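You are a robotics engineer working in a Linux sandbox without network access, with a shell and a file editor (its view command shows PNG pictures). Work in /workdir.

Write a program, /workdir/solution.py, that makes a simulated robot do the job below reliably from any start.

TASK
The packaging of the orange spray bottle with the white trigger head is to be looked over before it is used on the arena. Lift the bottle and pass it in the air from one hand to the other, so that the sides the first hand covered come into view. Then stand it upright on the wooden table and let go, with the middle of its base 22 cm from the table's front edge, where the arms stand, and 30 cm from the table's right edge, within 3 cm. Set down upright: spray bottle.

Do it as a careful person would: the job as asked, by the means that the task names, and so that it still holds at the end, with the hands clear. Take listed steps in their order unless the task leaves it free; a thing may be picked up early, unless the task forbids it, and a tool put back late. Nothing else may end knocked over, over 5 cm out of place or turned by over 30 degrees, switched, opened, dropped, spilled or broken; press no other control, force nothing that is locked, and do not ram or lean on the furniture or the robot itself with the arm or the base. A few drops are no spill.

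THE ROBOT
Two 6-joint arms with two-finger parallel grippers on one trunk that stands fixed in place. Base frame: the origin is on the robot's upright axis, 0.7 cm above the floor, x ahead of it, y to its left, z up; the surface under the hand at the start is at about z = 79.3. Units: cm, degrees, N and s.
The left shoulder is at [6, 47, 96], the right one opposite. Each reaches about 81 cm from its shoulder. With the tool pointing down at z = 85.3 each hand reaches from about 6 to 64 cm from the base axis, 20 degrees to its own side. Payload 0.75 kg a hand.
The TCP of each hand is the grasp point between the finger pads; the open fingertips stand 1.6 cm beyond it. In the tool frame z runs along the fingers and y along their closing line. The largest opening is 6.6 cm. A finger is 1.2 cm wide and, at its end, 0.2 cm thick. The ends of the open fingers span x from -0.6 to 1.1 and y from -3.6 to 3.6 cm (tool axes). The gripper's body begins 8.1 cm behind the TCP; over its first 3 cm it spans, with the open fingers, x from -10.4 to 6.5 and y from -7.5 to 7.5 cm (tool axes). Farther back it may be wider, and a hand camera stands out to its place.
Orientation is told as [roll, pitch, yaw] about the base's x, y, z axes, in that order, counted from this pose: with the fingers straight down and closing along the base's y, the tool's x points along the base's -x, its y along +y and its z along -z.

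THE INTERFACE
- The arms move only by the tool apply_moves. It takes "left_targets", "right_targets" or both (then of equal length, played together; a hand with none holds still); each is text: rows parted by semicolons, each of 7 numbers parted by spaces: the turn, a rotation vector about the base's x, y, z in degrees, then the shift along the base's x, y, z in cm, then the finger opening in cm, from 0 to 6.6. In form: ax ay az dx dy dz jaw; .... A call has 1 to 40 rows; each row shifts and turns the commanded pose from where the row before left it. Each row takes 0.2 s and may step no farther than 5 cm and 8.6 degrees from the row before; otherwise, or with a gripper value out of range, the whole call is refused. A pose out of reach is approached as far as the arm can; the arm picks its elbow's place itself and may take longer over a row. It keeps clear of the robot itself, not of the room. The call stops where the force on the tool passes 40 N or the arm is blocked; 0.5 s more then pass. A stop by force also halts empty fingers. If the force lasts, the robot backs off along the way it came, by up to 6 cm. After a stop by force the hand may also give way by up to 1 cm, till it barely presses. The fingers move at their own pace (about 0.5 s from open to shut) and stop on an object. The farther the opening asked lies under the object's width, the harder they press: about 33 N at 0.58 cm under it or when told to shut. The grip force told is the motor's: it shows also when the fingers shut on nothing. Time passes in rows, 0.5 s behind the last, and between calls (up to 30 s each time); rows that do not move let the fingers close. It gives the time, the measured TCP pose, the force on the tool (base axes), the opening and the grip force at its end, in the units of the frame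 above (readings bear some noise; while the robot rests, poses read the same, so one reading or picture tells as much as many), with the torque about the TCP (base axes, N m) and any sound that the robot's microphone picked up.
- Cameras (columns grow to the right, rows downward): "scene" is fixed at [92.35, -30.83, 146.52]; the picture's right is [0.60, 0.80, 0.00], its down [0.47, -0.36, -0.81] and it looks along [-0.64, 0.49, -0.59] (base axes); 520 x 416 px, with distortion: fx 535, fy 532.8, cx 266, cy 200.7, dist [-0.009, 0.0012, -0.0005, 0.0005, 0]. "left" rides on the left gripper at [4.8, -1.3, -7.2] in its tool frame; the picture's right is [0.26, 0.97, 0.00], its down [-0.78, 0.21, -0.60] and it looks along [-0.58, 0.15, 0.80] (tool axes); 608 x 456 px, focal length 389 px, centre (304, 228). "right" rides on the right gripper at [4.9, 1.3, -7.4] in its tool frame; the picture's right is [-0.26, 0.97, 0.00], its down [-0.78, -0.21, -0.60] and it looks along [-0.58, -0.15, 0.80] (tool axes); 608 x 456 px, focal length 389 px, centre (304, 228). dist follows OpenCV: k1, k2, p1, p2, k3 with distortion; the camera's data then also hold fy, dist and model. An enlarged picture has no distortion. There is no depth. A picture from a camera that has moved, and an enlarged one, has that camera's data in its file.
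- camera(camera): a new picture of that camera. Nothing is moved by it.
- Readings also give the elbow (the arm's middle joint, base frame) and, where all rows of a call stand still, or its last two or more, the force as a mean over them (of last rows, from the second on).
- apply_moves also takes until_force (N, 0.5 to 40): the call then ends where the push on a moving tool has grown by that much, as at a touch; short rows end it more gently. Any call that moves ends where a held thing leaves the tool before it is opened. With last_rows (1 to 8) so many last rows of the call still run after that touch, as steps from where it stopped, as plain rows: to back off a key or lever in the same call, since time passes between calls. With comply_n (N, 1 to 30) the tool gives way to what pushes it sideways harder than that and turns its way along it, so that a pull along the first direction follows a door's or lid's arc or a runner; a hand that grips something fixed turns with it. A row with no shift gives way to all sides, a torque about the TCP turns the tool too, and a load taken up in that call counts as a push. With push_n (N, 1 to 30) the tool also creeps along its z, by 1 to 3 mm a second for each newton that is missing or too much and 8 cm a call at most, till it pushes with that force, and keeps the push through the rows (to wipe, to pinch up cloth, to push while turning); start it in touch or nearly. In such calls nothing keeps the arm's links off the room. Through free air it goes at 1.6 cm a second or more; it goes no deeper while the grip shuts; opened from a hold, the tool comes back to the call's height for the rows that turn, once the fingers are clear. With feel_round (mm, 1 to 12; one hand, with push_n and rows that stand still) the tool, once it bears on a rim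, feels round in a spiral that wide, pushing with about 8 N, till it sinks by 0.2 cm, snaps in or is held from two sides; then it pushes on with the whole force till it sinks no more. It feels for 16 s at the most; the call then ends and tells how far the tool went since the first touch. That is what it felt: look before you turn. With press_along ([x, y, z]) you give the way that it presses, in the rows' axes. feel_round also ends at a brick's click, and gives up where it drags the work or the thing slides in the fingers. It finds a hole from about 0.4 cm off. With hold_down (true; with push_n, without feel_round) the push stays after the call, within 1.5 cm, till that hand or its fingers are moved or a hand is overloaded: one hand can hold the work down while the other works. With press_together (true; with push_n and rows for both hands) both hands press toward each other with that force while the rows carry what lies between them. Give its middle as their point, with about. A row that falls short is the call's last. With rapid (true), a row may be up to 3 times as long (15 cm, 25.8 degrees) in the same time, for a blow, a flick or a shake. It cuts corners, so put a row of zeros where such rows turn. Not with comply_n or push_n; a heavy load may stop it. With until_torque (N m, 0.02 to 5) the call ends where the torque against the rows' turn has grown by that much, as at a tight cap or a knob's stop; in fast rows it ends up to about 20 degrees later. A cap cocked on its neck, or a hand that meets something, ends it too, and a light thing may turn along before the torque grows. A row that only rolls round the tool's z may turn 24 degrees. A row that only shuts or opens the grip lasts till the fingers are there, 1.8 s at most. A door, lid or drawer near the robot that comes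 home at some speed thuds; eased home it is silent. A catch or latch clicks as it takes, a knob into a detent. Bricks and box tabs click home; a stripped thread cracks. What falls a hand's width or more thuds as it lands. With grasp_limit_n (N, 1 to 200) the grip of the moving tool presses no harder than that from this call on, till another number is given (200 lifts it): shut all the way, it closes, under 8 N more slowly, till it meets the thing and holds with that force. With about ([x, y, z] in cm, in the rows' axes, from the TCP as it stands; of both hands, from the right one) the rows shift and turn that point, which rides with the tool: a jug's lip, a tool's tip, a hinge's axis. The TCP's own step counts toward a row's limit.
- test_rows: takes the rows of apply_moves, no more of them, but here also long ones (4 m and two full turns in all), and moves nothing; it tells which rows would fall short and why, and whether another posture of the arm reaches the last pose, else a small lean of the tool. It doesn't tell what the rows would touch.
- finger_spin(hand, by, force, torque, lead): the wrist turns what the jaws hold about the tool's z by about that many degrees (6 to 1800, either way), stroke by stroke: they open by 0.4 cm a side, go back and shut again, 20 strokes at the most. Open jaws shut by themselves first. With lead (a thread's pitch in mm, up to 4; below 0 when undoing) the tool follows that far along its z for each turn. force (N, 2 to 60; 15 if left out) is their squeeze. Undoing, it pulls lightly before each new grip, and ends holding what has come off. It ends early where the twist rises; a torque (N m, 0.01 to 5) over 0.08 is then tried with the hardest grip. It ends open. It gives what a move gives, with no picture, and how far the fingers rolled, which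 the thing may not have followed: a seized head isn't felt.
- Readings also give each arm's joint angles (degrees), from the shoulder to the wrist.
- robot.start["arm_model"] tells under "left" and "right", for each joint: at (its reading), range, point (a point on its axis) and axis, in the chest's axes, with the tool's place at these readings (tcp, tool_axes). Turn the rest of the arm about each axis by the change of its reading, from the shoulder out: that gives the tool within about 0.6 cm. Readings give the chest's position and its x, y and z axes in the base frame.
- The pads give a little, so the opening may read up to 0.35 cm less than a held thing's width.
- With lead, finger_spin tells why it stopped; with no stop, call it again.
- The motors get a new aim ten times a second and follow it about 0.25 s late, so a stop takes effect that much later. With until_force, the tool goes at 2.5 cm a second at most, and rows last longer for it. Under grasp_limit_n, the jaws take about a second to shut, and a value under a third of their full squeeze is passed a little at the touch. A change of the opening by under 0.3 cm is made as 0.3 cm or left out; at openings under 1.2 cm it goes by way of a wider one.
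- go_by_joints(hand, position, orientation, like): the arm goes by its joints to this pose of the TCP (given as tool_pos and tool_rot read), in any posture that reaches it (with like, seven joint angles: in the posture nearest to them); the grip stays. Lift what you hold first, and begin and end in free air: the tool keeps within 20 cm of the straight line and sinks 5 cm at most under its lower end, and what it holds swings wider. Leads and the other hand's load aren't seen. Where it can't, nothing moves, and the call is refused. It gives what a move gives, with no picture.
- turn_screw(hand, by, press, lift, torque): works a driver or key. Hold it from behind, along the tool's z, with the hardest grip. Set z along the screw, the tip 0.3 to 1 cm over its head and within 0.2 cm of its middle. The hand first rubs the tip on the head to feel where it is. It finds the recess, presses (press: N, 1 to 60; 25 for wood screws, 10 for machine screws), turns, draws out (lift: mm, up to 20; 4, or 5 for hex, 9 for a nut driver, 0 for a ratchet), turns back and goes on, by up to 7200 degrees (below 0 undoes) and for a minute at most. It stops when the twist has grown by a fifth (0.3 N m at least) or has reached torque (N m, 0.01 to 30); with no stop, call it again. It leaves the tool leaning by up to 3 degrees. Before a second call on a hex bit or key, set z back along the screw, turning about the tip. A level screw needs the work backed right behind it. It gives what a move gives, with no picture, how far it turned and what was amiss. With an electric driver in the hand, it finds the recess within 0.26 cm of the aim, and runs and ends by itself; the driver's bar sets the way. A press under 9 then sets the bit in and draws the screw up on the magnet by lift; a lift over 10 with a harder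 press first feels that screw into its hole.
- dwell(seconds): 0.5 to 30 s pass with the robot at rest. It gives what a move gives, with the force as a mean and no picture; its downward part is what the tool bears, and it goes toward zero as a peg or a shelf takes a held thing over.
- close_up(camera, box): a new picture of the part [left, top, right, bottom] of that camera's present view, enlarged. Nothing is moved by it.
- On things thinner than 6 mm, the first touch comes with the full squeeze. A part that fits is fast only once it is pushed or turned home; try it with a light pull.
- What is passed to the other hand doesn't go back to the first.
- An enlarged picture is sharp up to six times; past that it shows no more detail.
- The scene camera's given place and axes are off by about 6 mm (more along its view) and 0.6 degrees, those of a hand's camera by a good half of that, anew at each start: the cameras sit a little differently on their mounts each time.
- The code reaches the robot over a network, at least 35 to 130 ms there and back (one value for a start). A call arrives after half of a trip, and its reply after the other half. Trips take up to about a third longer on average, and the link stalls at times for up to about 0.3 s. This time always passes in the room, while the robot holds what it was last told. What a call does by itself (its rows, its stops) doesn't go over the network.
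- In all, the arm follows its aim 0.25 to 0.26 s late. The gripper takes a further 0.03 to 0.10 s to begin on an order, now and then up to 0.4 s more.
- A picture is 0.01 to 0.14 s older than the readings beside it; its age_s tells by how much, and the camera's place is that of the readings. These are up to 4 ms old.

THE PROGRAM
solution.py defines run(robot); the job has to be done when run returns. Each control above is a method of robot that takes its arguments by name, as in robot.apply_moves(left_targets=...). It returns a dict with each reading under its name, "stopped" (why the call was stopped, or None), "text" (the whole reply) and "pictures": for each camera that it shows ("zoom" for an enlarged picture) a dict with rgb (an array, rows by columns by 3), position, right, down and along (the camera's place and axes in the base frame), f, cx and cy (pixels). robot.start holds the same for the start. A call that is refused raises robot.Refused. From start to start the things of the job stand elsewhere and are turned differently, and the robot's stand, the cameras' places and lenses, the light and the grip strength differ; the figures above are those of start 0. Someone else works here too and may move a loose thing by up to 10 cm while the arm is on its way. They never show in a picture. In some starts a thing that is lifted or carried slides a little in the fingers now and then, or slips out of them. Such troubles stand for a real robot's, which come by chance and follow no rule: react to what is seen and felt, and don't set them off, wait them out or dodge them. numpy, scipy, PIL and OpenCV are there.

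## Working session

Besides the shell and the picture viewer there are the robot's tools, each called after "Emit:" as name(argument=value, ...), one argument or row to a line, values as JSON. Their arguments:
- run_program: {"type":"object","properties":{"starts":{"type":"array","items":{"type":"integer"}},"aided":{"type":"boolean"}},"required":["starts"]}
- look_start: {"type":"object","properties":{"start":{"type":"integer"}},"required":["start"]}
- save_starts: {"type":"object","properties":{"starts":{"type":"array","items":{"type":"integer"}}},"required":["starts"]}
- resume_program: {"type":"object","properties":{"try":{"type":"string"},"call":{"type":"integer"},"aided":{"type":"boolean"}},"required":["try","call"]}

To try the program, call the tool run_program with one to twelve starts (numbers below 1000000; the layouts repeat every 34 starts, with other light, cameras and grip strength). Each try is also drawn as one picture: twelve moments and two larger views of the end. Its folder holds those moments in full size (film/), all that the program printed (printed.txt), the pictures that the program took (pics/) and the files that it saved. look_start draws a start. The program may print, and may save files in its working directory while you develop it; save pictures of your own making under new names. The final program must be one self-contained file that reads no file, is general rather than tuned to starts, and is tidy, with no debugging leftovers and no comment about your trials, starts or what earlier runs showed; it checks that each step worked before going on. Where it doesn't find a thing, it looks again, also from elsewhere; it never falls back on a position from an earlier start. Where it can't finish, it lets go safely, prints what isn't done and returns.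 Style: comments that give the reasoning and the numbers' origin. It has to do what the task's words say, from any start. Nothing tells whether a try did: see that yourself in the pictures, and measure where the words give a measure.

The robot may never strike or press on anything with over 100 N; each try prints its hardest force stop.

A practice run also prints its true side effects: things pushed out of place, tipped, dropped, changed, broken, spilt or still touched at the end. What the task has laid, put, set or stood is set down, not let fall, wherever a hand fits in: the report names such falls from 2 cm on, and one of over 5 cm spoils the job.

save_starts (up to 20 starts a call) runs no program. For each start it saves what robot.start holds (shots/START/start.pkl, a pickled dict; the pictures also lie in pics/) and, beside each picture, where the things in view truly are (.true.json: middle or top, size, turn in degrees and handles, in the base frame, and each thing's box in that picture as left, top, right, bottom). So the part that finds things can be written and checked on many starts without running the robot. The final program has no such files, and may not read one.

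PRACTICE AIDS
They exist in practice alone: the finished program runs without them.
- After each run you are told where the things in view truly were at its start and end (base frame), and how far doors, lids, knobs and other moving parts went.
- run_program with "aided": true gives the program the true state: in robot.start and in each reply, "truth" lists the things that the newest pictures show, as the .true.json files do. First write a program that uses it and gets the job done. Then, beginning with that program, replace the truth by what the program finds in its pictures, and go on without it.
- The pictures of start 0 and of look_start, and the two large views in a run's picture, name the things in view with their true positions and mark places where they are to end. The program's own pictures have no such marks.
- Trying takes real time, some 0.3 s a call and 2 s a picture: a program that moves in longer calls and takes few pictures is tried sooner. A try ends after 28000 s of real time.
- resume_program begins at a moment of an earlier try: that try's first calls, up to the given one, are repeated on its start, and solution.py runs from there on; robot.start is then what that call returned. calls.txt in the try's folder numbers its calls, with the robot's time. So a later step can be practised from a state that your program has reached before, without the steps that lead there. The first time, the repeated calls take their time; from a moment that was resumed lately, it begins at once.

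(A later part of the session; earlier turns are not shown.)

```bash
cd /workdir && ls && ls runs | tail -20 && wc -l src/*.py && cat dev/build.sh && cat runs/028_start7/log.txt | cut -c1-200 | tail -80
```

```text
__pycache__
dev
pics
runs
shots
solution.py
src
src_bak15
src_bak22
start0
024_start65
024_start66
024_start67
025_start62
026_start1
026_start16
026_start2
026_start58
026_start62
026_start66
027_start1
027_start16
027_start58
027_start62
027_start66
028_start0
028_start1
028_start17
028_start6
028_start7
   88 src/a_geom.py
   95 src/b_view.py
  204 src/c_bottle.py
  174 src/d_table.py
   99 src/e_arm.py
   83 src/f_grips.py
  437 src/g_job.py
 1180 total
#!/bin/bash
cd /workdir
if [ "$1" = final ]; then cat src/*.py | grep -v '\.info = ' > solution.py
else cat src/*.py dev/debug.py $2 > solution.py; fi
python3 -m py_compile solution.py
  look 106 right  67 0.53 0.88 mid [ 50.  -11.   95.1] foot 83.8 yaw 40 tilt [ 0.2 -0.6] tcp [-0.5 -0.5 14.6] | TRUE mid [ 49.4 -11.7  94.9] foot 83.6 yaw 39 tilt 1
  HELD 106 right tilt 0.6 mid [ 50.  -11.   95.1] foot 83.8 yaw 40 tilt [ 0.2 -0.6] tcp [-0.5 -0.5 14.6] | TRUE mid [ 49.4 -11.7  94.9] foot 83.6 yaw 39 tilt 1
#107 142s r 3 [ 0.   0.  -0.5] -> [ 49.8 -12.5  98.3] F [29. 10. -6.] w 2.77 28.9 
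#108 143s r 3 [ 0.   0.  -0.5] -> [ 49.6 -12.5  97.6] F [27.  9. -6.] w 2.77 28.9 
#109 144s r 3 [ 0.   0.  -0.5] -> [ 49.6 -12.5  97.4] F [29.  9. -5.] w 2.77 28.7 
#110 146s r 3 [ 0.   0.  -0.5] -> [ 49.6 -12.6  97.1] F [26.  8. -4.] w 2.77 28.7 
#111 147s r 3 [ 0.   0.  -0.5] -> [ 49.6 -12.6  96.8] F [21.  7. -4.] w 2.77 28.8 
#112 148s r 3 [ 0.   0.  -0.5] -> [ 49.6 -12.5  96.6] F [20.  6. -3.] w 2.77 29.2 
#113 149s r 3 [ 0.   0.  -0.5] -> [ 49.5 -12.5  96.4] F [17.  6. -3.] w 2.77 28.7 
#114 150s r 3 [ 0.   0.  -0.5] -> [ 49.5 -12.5  96.2] F [15.  5. -2.] w 2.77 28.1 
#115 151s r 3 [ 0.   0.  -0.5] -> [ 49.5 -12.6  95.8] F [13.  5. -1.] w 2.77 28.5 
#116 153s r 3 [ 0.   0.  -0.5] -> [ 49.6 -12.5  95.7] F [ 7.  2. -1.] w 2.77 29.5 
#117 154s r 3 [ 0.   0.  -0.5] -> [ 49.5 -12.5  95.6] F [6. 0. 2.] w 2.77 28.8 
#118 155s r 3 [ 0.   0.  -0.5] -> [ 49.5 -12.4  95.6] F [9. 2. 6.] w 2.77 29.1 
  look 120 scene  154 0.58 0.52 mid [ 50.7 -11.6  93.8] foot 82.6 yaw 39 tilt [-0.2 -2.5] tcp  | TRUE mid [ 49.3 -11.7  92. ] foot 80.5 yaw 39 tilt 3
  look 121 right  71 0.53 0.87 mid [ 49.9 -11.1  92.2] foot 80.9 yaw 40 tilt [ 0.2 -3.3] tcp [-0.5 -0.5 14.6] | TRUE mid [ 49.3 -11.7  92. ] foot 80.5 yaw 39 tilt 3
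  HELD 121 right tilt 3.3 mid [ 49.9 -11.1  92.2] foot 80.9 yaw 40 tilt [ 0.2 -3.3] tcp [-0.5 -0.5 14.6] | TRUE mid [ 49.3 -11.7  92. ] foot 80.5 yaw 39 tilt 3
#122 157s r 2 [0.  0.  1.2] -> [ 49.5 -12.4  95.6] F [-8. -3. -4.] w 2.77 28.7 
#123 158s r 3 [0. 0. 0.] -> [ 49.5 -12.4  95.6] F [5. 1. 1.] w 4.46 0.0 
#124 160s r 7 [ 2.6 -5.6  5.4] -> [ 52.1 -17.9 100.2] F [-18.  -1. -14.] w 4.46 0.0 
#125 162s r 7 [ 1.9 -4.  15.4] -> [ 52.9 -19.8 109.4] F [-13.  -2.  -1.] w 4.46 0.1 
#126 163s r 7 [ 2.5 -5.5  5.4] -> [ 53.1 -20.  109.1] F [6. 2. 2.] w 6.55 0.1 
#127 164s r 4 [ 1.8 -3.9  6.6] -> [ 53.1 -20.2 109.1] F [ 0.  2. -0.] w 6.55 0.0 
#128 166s JOINTS right [-13.3  -5.6   0.   99.6  64.5 101.7  81.7] -> [-13.   -3.8   0.   99.2  64.1 102.   82. ] [ 38.1 -36.4 115.4] None
#129 167s r 2 [-0.5  0.1  0.8] -> [ 37.5 -36.3 116.1] F [14. -4.  6.] w 6.55 0.1 
#130 168s l 2 [-0. -0.  0.] -> [ 38.7  35.8 115.4] F [ 1.  0. -8.] w 6.59 0.0 
  look 131 scene  192 0.67 0.69 mid [43.4 -2.7 85.2] foot 86.3 yaw 29 tilt [-83.2 -46.9] tcp  | TRUE mid [41.9 -2.6 82.8] foot 79.2 yaw 29 tilt 95
#132 176s JOINTS right [ 53.3  20.8   0.   43.3 -10.9 106.4 -69.5] -> [ 53.1  21.2   0.   43.9 -10.8 106.5 -69.4] [ 36.7 -12.  115. ] None
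#133 177s r 2 [-0.1  0.1  0.7] -> [ 36.6 -11.9 115.4] F [-12. -18. -16.] w 6.55 0.0 
#134 179s r 7 [  3.9   4.3 -15.7] -> [ 40.2  -7.6 100.1] F [4. 4. 8.] w 4.46 0.0 
  look 135 right BAD 88 0.44 0.27 mid [42.2 -3.3 83.6] foot 84.9 yaw 29 tilt [-84.7 -47.2] tcp [ -3.6 -16.5   7.1] | TRUE mid [41.9 -2.6 82.8] foot 79.2 yaw 29 tilt 95
>>> Trouble: the bottle isn't where it was
#136 181s r 7 [-2.  -0.4  8.7] -> [ 38.6  -8.  107.6] F [ -8. -13. -11.] w 4.46 0.0 
#137 183s r 4 [-1.4 -0.2  8. ] -> [ 37.2  -8.1 115.7] F [-0. -1.  2.] w 4.46 0.0 
#138 185s JOINTS right [-13.3  -5.6   0.   99.6  64.5 101.7  81.7] -> [-13.1  -3.7   0.   99.2  63.8 102.1  81.4] [ 38.1 -36.5 115.2] None
#139 186s r 2 [-0.5  0.1  1. ] -> [ 37.5 -36.3 116.3] F [12. -4.  3.] w 6.55 0.0 
#140 188s l 2 [ 0.  -0.1 -0. ] -> [ 38.6  35.8 115.4] F [-1. -1. -8.] w 6.59 0.1 
  look 141 scene  193 0.67 0.69 mid [43.4 -2.7 85.2] foot 86.3 yaw 29 tilt [-83.2 -46.9] tcp  | TRUE mid [41.9 -2.6 82.8] foot 79.2 yaw 29 tilt 95
  look 142 left  168 0.62 0.65 mid [42.2 -1.3 84.5] foot 84.6 yaw 28 tilt [-80.  -42.8] tcp [ 12.  -32.8  45.8] | TRUE mid [41.9 -2.6 82.8] foot 79.2 yaw 29 tilt 95
#143 202s JOINTS right [ 52.2  18.5   0.   46.8  -6.4 103.5 -67. ] -> [ 52.   18.5   0.   47.8  -6.3 103.4 -66.7] [ 36.1 -11.9 115. ] None
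#144 203s r 2 [-0.   0.1  0.7] -> [ 36.1 -11.8 115.6] F [1. 1. 2.] w 6.55 0.1 
#145 205s r 7 [  3.9   4.4 -16.2] -> [39.8 -7.1 99.9] F [4. 5. 8.] w 4.46 0.0 
  look 146 right BAD 77 0.42 0.30 mid [42.1 -3.  82.2] foot 82.6 yaw 29 tilt [-79.9 -45.2] tcp [ -4.  -17.9   9. ] | TRUE mid [41.9 -2.6 82.8] foot 79.2 yaw 29 tilt 95
>>> Trouble: the bottle isn't where it was
#147 207s r 7 [-1.7 -0.8  8.7] -> [ 38.6  -7.8 106.1] F [ -2.  -4. -11.] w 4.46 0.0 
#148 209s r 5 [-1.2 -0.5  9.5] -> [ 37.4  -8.3 116.4] F [ 2. -0.  2.] w 4.46 0.1 
#149 212s JOINTS right [-13.3  -5.6   0.   99.6  64.5 101.7  81.7] -> [-13.2  -4.    0.   99.5  63.9 101.9  81.2] [ 38.  -36.5 115.3] None
#150 212s r 2 [-0.4  0.1  0.9] -> [ 37.6 -36.3 116.2] F [15. -4.  6.] w 6.55 0.0 
#151 214s l 2 [ 0.1  0.  -0. ] -> [ 38.6  35.8 115.6] F [-4. -1. -8.] w 6.59 0.1 
  look 152 scene  192 0.67 0.69 mid [43.4 -2.7 85.2] foot 86.3 yaw 29 tilt [-83.2 -46.9] tcp  | TRUE mid [41.9 -2.6 82.8] foot 79.2 yaw 29 tilt 95
  look 153 left  182 0.65 0.60 mid [42.4 -1.2 84.9] foot 85.6 yaw 29 tilt [-81.8 -45.6] tcp [ 12.9 -34.   43.8] | TRUE mid [41.9 -2.6 82.8] foot 79.2 yaw 29 tilt 95
  look 154 right  93 0.59 0.82 mid [66.1 -8.3 86.1] foot 83.1 yaw 145 tilt [ 61.4 -41.9] tcp [  8.  -18.2  56.6] | TRUE mid [41.9 -2.6 82.8] foot 79.2 yaw 29 tilt 95
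>>> Trouble: the bottle is out of reach
#155 231s r 2 [-0.  0. -0.] -> [ 37.6 -36.4 116.2] F [ 7. -2.  0.] w 6.55 0.1 
#156 232s l 2 [ 0.1  0.  -0.2] -> [ 38.6  35.8 115.6] F [ 2. -0. -1.] w 6.59 0.0 
  look 157 scene  194 0.68 0.69 mid [43.4 -2.7 85.2] foot 86.3 yaw 29 tilt [-83.2 -46.9] tcp  | TRUE mid [41.9 -2.6 82.8] foot 79.2 yaw 29 tilt 95
  look 158 left  185 0.66 0.61 mid [42.4 -1.2 84.9] foot 85.6 yaw 29 tilt [-81.7 -45.6] tcp [ 12.9 -33.9  43.9] | TRUE mid [41.9 -2.6 82.8] foot 79.2 yaw 29 tilt 95
  look 159 right  90 0.58 0.82 mid [66.2 -8.2 86. ] foot 83.0 yaw 145 tilt [ 61.6 -42.1] tcp [  8.  -18.5  56.7] | TRUE mid [41.9 -2.6 82.8] foot 79.2 yaw 29 tilt 95
>>> Trouble: the bottle is out of reach
#160 248s r 2 [-0.  0. -0.] -> [ 37.6 -36.4 116.2] F [11. -5.  2.] w 6.55 0.1 
#161 249s l 2 [ 0.1  0.  -0.2] -> [ 38.6  35.8 115.6] F [ 5. -1.  3.] w 6.59 0.1 
  look 162 scene  192 0.67 0.69 mid [43.3 -2.6 85.2] foot 86.2 yaw 29 tilt [-83.2 -46.8] tcp  | TRUE mid [41.9 -2.6 82.8] foot 79.2 yaw 29 tilt 95
  look 163 left  179 0.64 0.59 mid [42.4 -1.2 84.9] foot 85.6 yaw 29 tilt [-81.8 -45.4] tcp [ 12.7 -34.   43.9] | TRUE mid [41.9 -2.6 82.8] foot 79.2 yaw 29 tilt 95
  look 164 right  94 0.59 0.82 mid [66.3 -8.2 85.7] foot 82.9 yaw 145 tilt [ 62.3 -42.3] tcp [  8.3 -19.1  56.6] | TRUE mid [41.9 -2.6 82.8] foot 79.2 yaw 29 tilt 95
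>>> Trouble: the bottle is out of reach
#165 266s r 2 [-0.  0.  0.] -> [ 37.6 -36.4 116.2] F [ 6. -2. -1.] w 6.55 0.2 
#166 267s l 2 [ 0.1  0.  -0.2] -> [ 38.6  35.8 115.5] F [7. 2. 6.] w 6.59 0.0 
  look 167 scene  194 0.68 0.69 mid [43.4 -2.7 85.2] foot 86.3 yaw 29 tilt [-83.2 -46.9] tcp  | TRUE mid [41.9 -2.6 82.8] foot 79.2 yaw 29 tilt 95
  look 168 left  196 0.69 0.63 mid [42.4 -1.2 84.9] foot 85.6 yaw 29 tilt [-81.9 -45.4] tcp [ 11.6 -34.3  43.9] | TRUE mid [41.9 -2.6 82.8] foot 79.2 yaw 29 tilt 95
  look 169 right  90 0.57 0.82 mid [66.2 -8.2 86. ] foot 83.0 yaw 146 tilt [ 61.7 -41.8] tcp [  7.9 -18.5  56.7] | TRUE mid [41.9 -2.6 82.8] foot 79.2 yaw 29 tilt 95
>>> Trouble: the bottle is out of reach
#170 286s r 2 [-0.  0.  0.] -> [ 37.6 -36.3 116.2] F [ 7. -2. -1.] w 6.55 0.0 
#171 287s l 2 [ 0.1  0.  -0.1] -> [ 38.6  35.8 115.5] F [6. 3. 6.] w 6.59 0.1 
  look 172 scene  193 0.67 0.69 mid [43.4 -2.6 85.2] foot 86.3 yaw 29 tilt [-83.2 -46.8] tcp  | TRUE mid [41.9 -2.6 82.8] foot 79.2 yaw 29 tilt 95
  look 173 left  183 0.65 0.59 mid [42.4 -1.2 84.9] foot 85.6 yaw 29 tilt [-81.7 -45.7] tcp [ 12.6 -34.   43.8] | TRUE mid [41.9 -2.6 82.8] foot 79.2 yaw 29 tilt 95
  look 174 right  94 0.58 0.82 mid [66.1 -8.4 86.2] foot 83.1 yaw 146 tilt [ 61.4 -41.9] tcp [  7.8 -18.2  56.5] | TRUE mid [41.9 -2.6 82.8] foot 79.2 yaw 29 tilt 95
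>>> Trouble: the bottle is out of reach
#175 309s r 2 [-0.  0.  0.] -> [ 37.6 -36.3 116.2] F [ 7. -2. -2.] w 6.55 0.0 
#176 310s l 2 [ 0.1  0.  -0.1] -> [ 38.6  35.8 115.4] F [-3. -1. -1.] w 6.59 0.0 
>>> Not done: the bottle was passed from hand to hand, but doesn't stand at its place.
```

```bash
cd /workdir && cat src/g_job.py
```

```text
# ---------------------------------------------------------------- the job

FROM_FRONT, FROM_RIGHT = 22.0, 30.0      # the place that the task names
GOOD_ENOUGH = 1.8        # the task allows 3 cm; the rest is left for the error in measuring
TABLE_GUESS = 80.0       # about the given height of the top, good to 1.5 cm until it is measured
HIGH = 33.0              # from this height on, a leaning hand's body passes over the bottle (22.5 cm)
LIFT = 7.5               # the bottle is plainly in the air, also when the arm sags, and no higher
UPRIGHT, FALLEN = 8.0, 30.0      # tilts well under and over the 13 degrees at which it tips over
SWINGS = range(-32, 33, 8)       # tried for a held bottle; a fit makes up about 5 degrees itself
ROUNDS = 12              # each slip, fall or miss costs a round or two


class Trouble(Exception):
    """A step did not work out; the job then frees the hands and looks at things anew."""


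class Job:
    """All poses here are true ones, as far as the calibration tells; move turns them into aims."""

    def __init__(self, robot):
        self.robot = robot
        self.left, self.right = self.arms = [Arm(side, robot.start) for side in ("left", "right")]
        self.table = None
        self.passed = False
        self.misses = 0          # close looks that found no bottle, since it was last in a hand

    # ---- moving

    def play(self, rows):
        """Plays rows (turn and shift) for each arm, checks the holds and tells why it stopped."""
        texts = {}
        for arm, own in rows.items():
            lines = (" ".join("%.4f" % x for x in (*row, arm.jaw)) for row in own)
            texts[arm.side + "_targets"] = "; ".join(lines)
        reply = self.robot.apply_moves(**texts)
        for arm in self.arms:
            arm.update(reply)
        lost = [arm for arm in self.arms if arm.held is not None and arm.width < HOLD + 0.2]
        for arm in lost:
            arm.held = None
        if lost:
            raise Trouble("the %s hand has lost the bottle" % lost[0].side)
        return reply["stopped"]

    def move(self, goals, step=3.0):
        """Straight to the goals, easing in and out, by about step cm a row. The joints' friction
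        alone can trip the force stop, so after a stop it is tried twice more, each time slower.
        Returns the number of stops."""
        for stops, pace in enumerate((step, step / 2, step / 4)):
            ways = {}
            for arm, goal in goals.items():
                aim = arm.correction(arm.solve(goal)[0]).inverse() @ goal
                ways[arm] = np.r_[turn_vector(aim.R @ arm.read.R.T), aim.p - arm.read.p]
            # The middle rows are 1.57 times the mean: at most 4.7 cm and 8.5 degrees, as allowed.
            count = max(int(max(length(way[3:]), length(way[:3]) / 1.8) / pace) + 1 for way in ways.values())
            shares = np.r_[-np.diff(np.cos(np.linspace(0, np.pi, count + 1))) / 2, 0]
            for k in range(0, len(shares), 40):
                stopped = self.play({arm: np.outer(shares[k:k + 40], way) for arm, way in ways.items()})
                if stopped:
                    break
            else:
                return stops
        raise Trouble("the way is blocked")

    def settle(self, arm, goal, step=3.0, within=0.3):
        """The soft arm comes to rest short of its aim, so what is left is asked for again.
        A second force stop means that something is in the way; then it pushes no more."""
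        stops = 0
        for _ in range(6):
            miss = max(length(arm.pose.p - goal.p), length(turn_vector(arm.pose.R @ goal.R.T)) / 5)
            if miss < within or stops > 1:
                break
            stops += self.move({arm: goal}, step)
        if length(arm.pose.p - goal.p) > within + 0.5:
            raise Trouble("the %s hand doesn't get to its place" % arm.side)

    def travel(self, arm, place, R):
        """Takes an empty hand over a place, or as near as it reaches, high above all things."""
        goal = Pose([*place[:2], self.table.z + HIGH + 2], R)
        for _ in range(6):
            if arm.ease([goal]) > 3:
                break
            goal = goal.shifted(3 * unit((arm.shoulder - goal.p) * (1, 1, 0)))
        # To a very different posture, the straight way may run into a joint's stop.
        posture = arm.posture(goal)
        if abs(posture - arm.joints).max() > 75:
            aim, like = arm.correction(posture).inverse() @ goal, np.zeros(7)
            like[arm.real] = posture
            angles = Rotation.from_matrix(aim.R @ TOOL_DOWN).as_euler("xyz", degrees=True)
            try:
                arm.update(self.robot.go_by_joints(hand=arm.side, position=aim.p.tolist(),
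                                                   orientation=angles.tolist(), like=like.tolist()))
            except self.robot.Refused as refusal:
                print("Taking the straight way:", refusal)
        self.move({arm: goal})

    def park(self, arm):
        """Out of the other arm's way and of the scene camera's view, looking at the work."""
        self.travel(arm, (38, 36 * arm.sign), pointing(-90 * arm.sign, 65))

    def set_jaw(self, arm, opening):
        arm.jaw = opening
        for _ in range(3):
            self.play({arm: np.zeros((3, 6))})
            if abs(arm.width - opening) < 0.2 or (opening == HOLD and arm.squeeze > 8):
                return
        raise Trouble("the %s fingers don't move" % arm.side)

    def withdraw(self, arm):
        """Lets go, backs out slowly along the fingers till they are past the head, and rises."""
        arm.held = None
        if arm.jaw != arm.gape:
            self.set_jaw(arm, arm.gape)
        back, top = -arm.pose.R[:, 2], self.table.z + HIGH
        if arm.pose.p[2] < top - 2:
            self.move({arm: arm.pose.shifted(7 * back + 2 * UP)}, 1.5)
            height = max(top + 2, arm.pose.p[2] + 3)
            self.move({arm: Pose([*(arm.pose.p + 5 * back)[:2], height], arm.pose.R)})
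        arm.jaw = arm.gape = OPEN

    # ---- looking

    def picture(self, arm=None):
        if arm is None:
            return View(self.robot.camera(camera="scene")["pictures"]["scene"])
        return HandView(self.robot.camera(camera=arm.side)["pictures"][arm.side], arm)

    def look(self, arm, guess):
        """The bottle's pose as this hand's camera sees it, within 5 cm of the guess."""
        view = self.picture(arm)
        begins = (guess, centre_on_colours(view, guess, 5))
        share = 0.42 if guess.tilt() < FALLEN else 0.3           # lying, it faces the lamp and glares
        seen = best_of([Sighting(view, guess, 2.5, (4, 4, 10), begin) for begin in begins], 50, share)
        if seen is None:
            self.misses += 1
            raise Trouble("the bottle isn't where it was")
        return seen.pose

    def swing_in_hand(self, arm):
        """How far the held bottle has swung about the pads' closing line, as the other hand's camera
        or the scene camera sees it. None unless one of them looks at it partly along that line."""
        tool, hinge, bottle = arm.pose, arm.pose.R[:, 1], arm.pose @ arm.held
        for camera in (self.left if arm is self.right else self.right, None):
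            view = self.picture(camera)
            if abs(unit(bottle.points(MIDDLE) - view.pose.p) @ hinge) < 0.3:
                continue
            begins = [centre_on_colours(view, bottle.turned(swing * hinge, tool.p), 4) for swing in SWINGS]
            seen = best_of([Sighting(view, bottle, 3, (1, 15, 1), begin, tool.R) for begin in begins], 60, 0.5)
            if seen is not None:
                return turn_vector(seen.pose.R @ bottle.R.T) @ hinge
        return None

    def look_in_hand(self, arm):
        """The held bottle's pose. A swing shows best from afar, a slide along the pads from the
        hand itself. Where the pictures are unclear, the hold is taken to be as it was."""
        tool, hinge, swing = arm.pose, arm.pose.R[:, 1], self.swing_in_hand(arm)
        swings, swing_error = (SWINGS, 3) if swing is None else ([0], 0.5)
        bottle, view = (tool @ arm.held).turned((swing or 0) * hinge, tool.p), self.picture(arm)
        begins = [bottle.shifted(-slide * UP).turned(angle * hinge, tool.p)
                  for slide in (0, 0.8, 1.6, 2.4) for angle in swings]
        fits = [Sighting(view, bottle, (1, 0.3, 1), (0.7, swing_error, 0.7), begin, tool.R) for begin in begins]
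        # So near, few edges show and they can mislead: the colours must suit as well as before.
        least = cover(view, bottle) - 0.02
        seen = best_of([fit for fit in fits if fit.cover > least], 20, 0.4)
        arm.held = tool.inverse() @ (bottle if seen is None else seen.pose)
        return tool @ arm.held

    def survey(self, shift):
        """Measures the arms' errors and the table. Each hand takes overlapping pictures of the
        wood (x, y, lean): the left on its way to the middle, the right round the table's corner.
        At a lean of 35 degrees the camera looks straight down. The last ones are taken in the
        postures of the work, because the arms' errors depend on the posture."""
        z = TABLE_GUESS + HIGH
        self.move({arm: Pose([*arm.pose.p[:2], z], arm.pose.R) for arm in self.arms})
        views = []
        for left, right in (((32, 42, 35), (34, -20, 35)), ((44, 38, 35), (33, -32, 35)),
                            ((34, 28, 35), (36, -44, 35)), ((44, 18, 45), (47, -43, 35)),
                            ((44, 28, 60), (46, -31, 35)), ((38, 24, 65), (42, -26, 55))):
            self.move({self.left: Pose([*left[:2], z], pointing(-90, left[2])).shifted(shift),
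                       self.right: Pose([*right[:2], z - 2], pointing(90, right[2])).shifted(shift)})
            views += [self.picture(arm) for arm in self.arms]
        for arm in self.arms:
            arm.wood = np.median([view.wood for view in views if view.arm is arm])
        corner_views = [view for view in views if view.arm is self.right]
        for place in ((44, -34, 24), (40, -23, 24)):
            self.move({self.right: Pose(np.add(place, TABLE_GUESS * UP), pointing(90, 85))})
            views.append(self.picture(self.right))
        top = calibrate(self.arms, views, TABLE_GUESS)
        self.table = None if top is None else find_table(corner_views, top)
        if self.table is None:
            raise Trouble("the table's edges don't show")

    def sightings(self):
        """The bottle as one camera after another sees it: from where they are, then from elsewhere."""
        lookouts = ((None, None, None), (self.left, (40, 14), -80), (self.left, (46, 50), -90),
                    (self.right, (42, -14), 80), (self.right, (48, -45), 90))
        for arm, place, azimuth in lookouts:
            if arm:
                self.travel(arm, place, pointing(azimuth, 65))
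            for camera in (arm, None) if arm else (None, *self.arms):
                seen = search(self.picture(camera), self.table.z)
                if seen is not None:
                    yield seen.pose

    def find(self):
        """The bottle's rough pose. Each time that it then wasn't there, a further camera is asked."""
        poses = list(islice(self.sightings(), self.misses + 1))
        if not poses:
            raise Trouble("the bottle is nowhere in sight")
        bottle = poses[-1]
        if bottle.tilt() > FALLEN:
            return bottle.shifted((self.table.z - lowest(bottle)) * UP)
        return standing([*bottle.points(MIDDLE)[:2], self.table.z], heading(bottle.R[:, 0]))

    # ---- the steps

    def close_in(self, arm, bottle, grip):
        """Grips the bottle. The hand looks at each station and follows what it sees, more slowly
        and exactly the nearer it is, so a bottle that was moved meanwhile is noticed."""
        if self.left.held is None:
            first = grip.poses(bottle)[0]
            self.travel(arm, first.p, first.R)
        arm.jaw = arm.gape = grip.gape
        for station in grip.stations:
            within, step = 0.3 + 0.06 * length(station), min(1.5 + 0.1 * length(station), 3.0)
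            for _ in range(3):
                self.settle(arm, bottle @ grip.pose.shifted(station), step, within)
                before, bottle = bottle, self.look(arm, bottle)
                if length(bottle.points(grip.pose.p) - before.points(grip.pose.p)) < 2.5 * within:
                    break
        self.settle(arm, bottle @ grip.pose)
        arm.held = arm.pose.inverse() @ bottle.turned(grip.twist * UP, bottle.p)
        self.passed &= arm is self.right         # once the left hand has it, the job begins anew
        self.set_jaw(arm, HOLD)
        if arm.width > 3.4:                      # wider than head, neck or collar
            arm.held = None
            raise Trouble("the %s hand has no proper hold" % arm.side)
        self.misses = 0
        return self.look_in_hand(arm)

    def take(self, arm, bottle, targets):
        """Lifts the standing bottle by a grip in which the arm can carry it to one of the targets.
        Returns the first such target, or None without having moved."""
        grips = list(head_grips())
        if arm is self.right:
            grips = [neck_grip(skew) for skew in (0, -15, 15, -30, 30, -50, 50, -75, 75, -100, 100)] + grips
        grips = [grip for grip in grips if arm.ease(grip.poses(bottle)) > 0]

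        def ease(grip, target):
            onward = (bottle, target.turned(-grip.twist * UP, target.p))
            return arm.ease(grip.poses(bottle, [pose.shifted(LIFT * UP) for pose in onward]))

        for target in targets:
            grip = easiest(grips, lambda grip: ease(grip, target), 40 if arm is self.left else 20)
            if grip is not None:
                self.close_in(arm, bottle, grip)
                self.settle(arm, arm.pose.shifted(LIFT * UP), 1.0, 1.5)
                self.look_in_hand(arm)
                return target
        return None

    def carry(self, arm, bottle):
        self.settle(arm, bottle @ arm.held.inverse(), 1.6, 0.6)
        return self.look_in_hand(arm)

    def in_front(self, from_front, y):
        """A spot on the table's free front strip, level with the base's y."""
        return self.table.spot(from_front, self.table.measure([40, y, 0])[1])

    def hand_over(self):
        """The hands meet between the shoulders, with the nozzle to the left and the bottle's back
        to the right. The left hand lets go only when the right one has shut on the neck."""
        left, right, grip = *self.arms, neck_grip(0)
        places = [standing(self.in_front(from_front, y) + LIFT * UP, yaw)
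                  for from_front, y, yaw in product((17, 14), (8, 4, 0), (88, 80))]
        place = easiest(places, lambda place: min(left.ease([place @ left.held.inverse()]),
                                                  right.ease(grip.poses(place))))
        if place is None:
            raise Trouble("the hands can't meet")
        self.close_in(right, self.carry(left, place), grip)
        left.held = None
        self.set_jaw(left, OPEN)
        self.passed = True
        self.withdraw(left)

    def spot_at(self, arm, place):
        """How the held bottle is best stood at place: with the hand at its side, on the free strip."""
        hold = arm.held.inverse()
        offset = heading(hold.R[:, 2] + 0.1 * hold.R[:, 0])      # x decides for fingers straight down
        spots = [standing(place, -arm.sign * azimuth - offset) for azimuth in (75, 65, 55, 40, 20)]
        spot = easiest(spots, lambda spot: arm.ease([spot @ hold]))
        if spot is None:
            raise Trouble("the %s hand can't bring the bottle to its place" % arm.side)
        return spot

    def set_down(self, arm, spot):
        for height in (5.0, 2.5):
            aim = spot.shifted(height * UP)
            for _ in range(3):                                   # again if it slid in the fingers
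                bottle = self.carry(arm, aim)
                if length(bottle.p - aim.p) < 1.0 and bottle.tilt() < 3:
                    break
        if bottle.tilt() > UPRIGHT:
            raise Trouble("the bottle hangs askew")
        return self.touch_down(arm)

    def touch_down(self, arm):
        """Lowers the bottle till the table bears it, and lets go. Friction hides the touch in the
        force reading, so it is told by the hand that is sent 0.5 cm down and sinks no more."""
        heights = [arm.pose.p[2]]

        def sunk(calls):
            return heights[-1 - calls] - heights[-1] if len(heights) > calls else np.inf

        for _ in range(40):
            self.play({arm: np.outer([0.25, 0.25, 0], [0, 0, 0, *-UP])})
            heights.append(arm.pose.p[2])
            # A sticking joint can hold up a few steps. Where no table is expected, it takes more.
            near = lowest(arm.pose @ arm.held) < self.table.z + 1.2
            if (near and sunk(3) < 0.3) or sunk(8) < 0.5:
                break
        bottle = self.look_in_hand(arm)
        self.play({arm: np.outer([0.6, 0.6], [0, 0, 0, *UP])})   # takes the press off, lifts nothing
        self.withdraw(arm)
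        return bottle

    def stand_up(self, arm, bottle):
        """Raises a fallen bottle over its heel, swung no more than the arm needs. False if it can't."""
        grips = [grip for grip in lying_grips(bottle, arm.shoulder, 0) if arm.ease(grip.poses(bottle)) > 3]
        swings = sorted(range(-180, 181, 30), key=abs)
        ways = [(grip, rising(bottle, swing)) for swing in swings for grip in grips]
        way = easiest(ways, lambda way: arm.ease(way[0].poses(bottle, way[1])), 18)
        if way is not None:
            bottle = self.guide(arm, bottle, *way)
            self.set_down(arm, standing([*arm.pose.p[:2], self.table.z], heading(bottle.R[:, 0])))
        return way is not None

    def draw_near(self, arm, bottle):
        """Draws a fallen bottle toward where the arm can stand it up. False if out of reach."""
        grip = easiest(lying_grips(bottle, arm.shoulder, 50), lambda grip: arm.ease(grip.poses(bottle)), 25)
        pull = (self.in_front(14, 26 * arm.sign) - bottle.points(BELLY)) * (1, 1, 0)
        if grip is not None:
            raised = tipped(bottle, 12)
            self.guide(arm, bottle, grip, [raised, raised.shifted(min(length(pull), 20) * unit(pull))])
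            self.touch_down(arm)
        return grip is not None

    def guide(self, arm, bottle, grip, poses):
        """Grips a lying bottle and leads it through poses that were planned from its rough pose."""
        found = self.close_in(arm, bottle, grip)
        swing = wrap(heading(found.R[:, 2]) - heading(bottle.R[:, 2]))
        shift = (found.p - bottle.p) * (1, 1, 0)
        goals = [pose.turned(swing * UP, bottle.p).shifted(shift) @ arm.held.inverse() for pose in poses]
        for goal in goals:
            self.move({arm: goal}, 1.5)
        self.settle(arm, goals[-1], 1.5, 0.6)
        return self.look_in_hand(arm)

    def rearrange(self, bottle):
        """Brings a bottle that lies, or stands turned away or far off, nearer to a state from which
        the job can go on: upright before the left arm, with its nozzle to the left."""
        spots = [standing(self.in_front(14, y), yaw) for yaw in (88, 120, 55, 170, 10) for y in (10, 24)]
        for arm in self.arms[::-1] if self.passed else self.arms:
            if bottle.tilt() > FALLEN:
                if self.stand_up(arm, bottle) or self.draw_near(arm, bottle):
                    return
            else:
                spot = self.take(arm, bottle, spots)
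                if spot is not None:
                    self.set_down(arm, spot)
                    return
        raise Trouble("the bottle is out of reach")

    def attempt(self):
        """Does what is next for the bottle as it is found. True once the job is done."""
        left, right = self.arms
        bottle = self.find()
        upright = bottle.tilt() < FALLEN
        if upright and self.passed:
            self.take(right, bottle, [bottle])
        if upright and right.held is None and self.take(left, bottle, [standing(self.in_front(14, 8), 88)]):
            self.hand_over()
        if right.held is None:
            self.rearrange(bottle)
            return False
        spot = self.spot_at(right, self.table.spot(FROM_FRONT, FROM_RIGHT))
        # From here the left hand sees the whole bottle past its fingers, and partly from the side.
        self.travel(left, spot.p + (-15, 34, 0), pointing(-77, 82))
        bottle = self.look(right, self.set_down(right, spot))
        place = self.table.measure(bottle.p)[:2]
        print("The bottle stands %.1f cm from the front edge and %.1f cm from the right edge." % tuple(place))
        if length(place - (FROM_FRONT, FROM_RIGHT)) > GOOD_ENOUGH or bottle.tilt() > UPRIGHT:
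            raise Trouble("the bottle doesn't stand as it should")
        return True

    def clear(self):
        """Parks the empty hands; then a hand that still has the bottle stands it on the table."""
        for arm in sorted((self.right, self.left), key=lambda arm: arm.held is not None):
            if arm.held is None:
                self.withdraw(arm)
            else:
                place = self.table.spot(FROM_FRONT, FROM_RIGHT) if self.passed else self.in_front(14, 8)
                try:
                    self.set_down(arm, self.spot_at(arm, place))
                except Trouble:
                    if arm.held is None:
                        raise
                    self.touch_down(arm)
            self.park(arm)

    def run(self):
        done, troubles = False, []
        shifts = cycle(np.array([(0, 0, 0), (5, -6, 3), (-4, 5, 3)]))     # a new survey looks from elsewhere
        # The last three rounds only free the hands. So do all after the fifth trouble of one kind.
        for count in range(ROUNDS + 3):
            over = done or count >= ROUNDS or any(troubles.count(kind) >= 5 for kind in troubles)
            try:
                if self.table is not None:
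                    self.clear()
                if over:
                    break
                if self.table is None:
                    self.survey(next(shifts))
                done = self.attempt()
            except (Trouble, self.robot.Refused) as trouble:
                print("Trouble:", trouble)
                troubles.append(str(trouble))
        if done:
            print("Done: the bottle was passed from hand to hand and stands at its place.")
        elif self.passed:
            print("Not done: the bottle was passed from hand to hand, but doesn't stand at its place.")
        else:
            print("Not done: the bottle is neither passed from hand to hand nor stood at its place.")


def run(robot):
    Job(robot).run()
```

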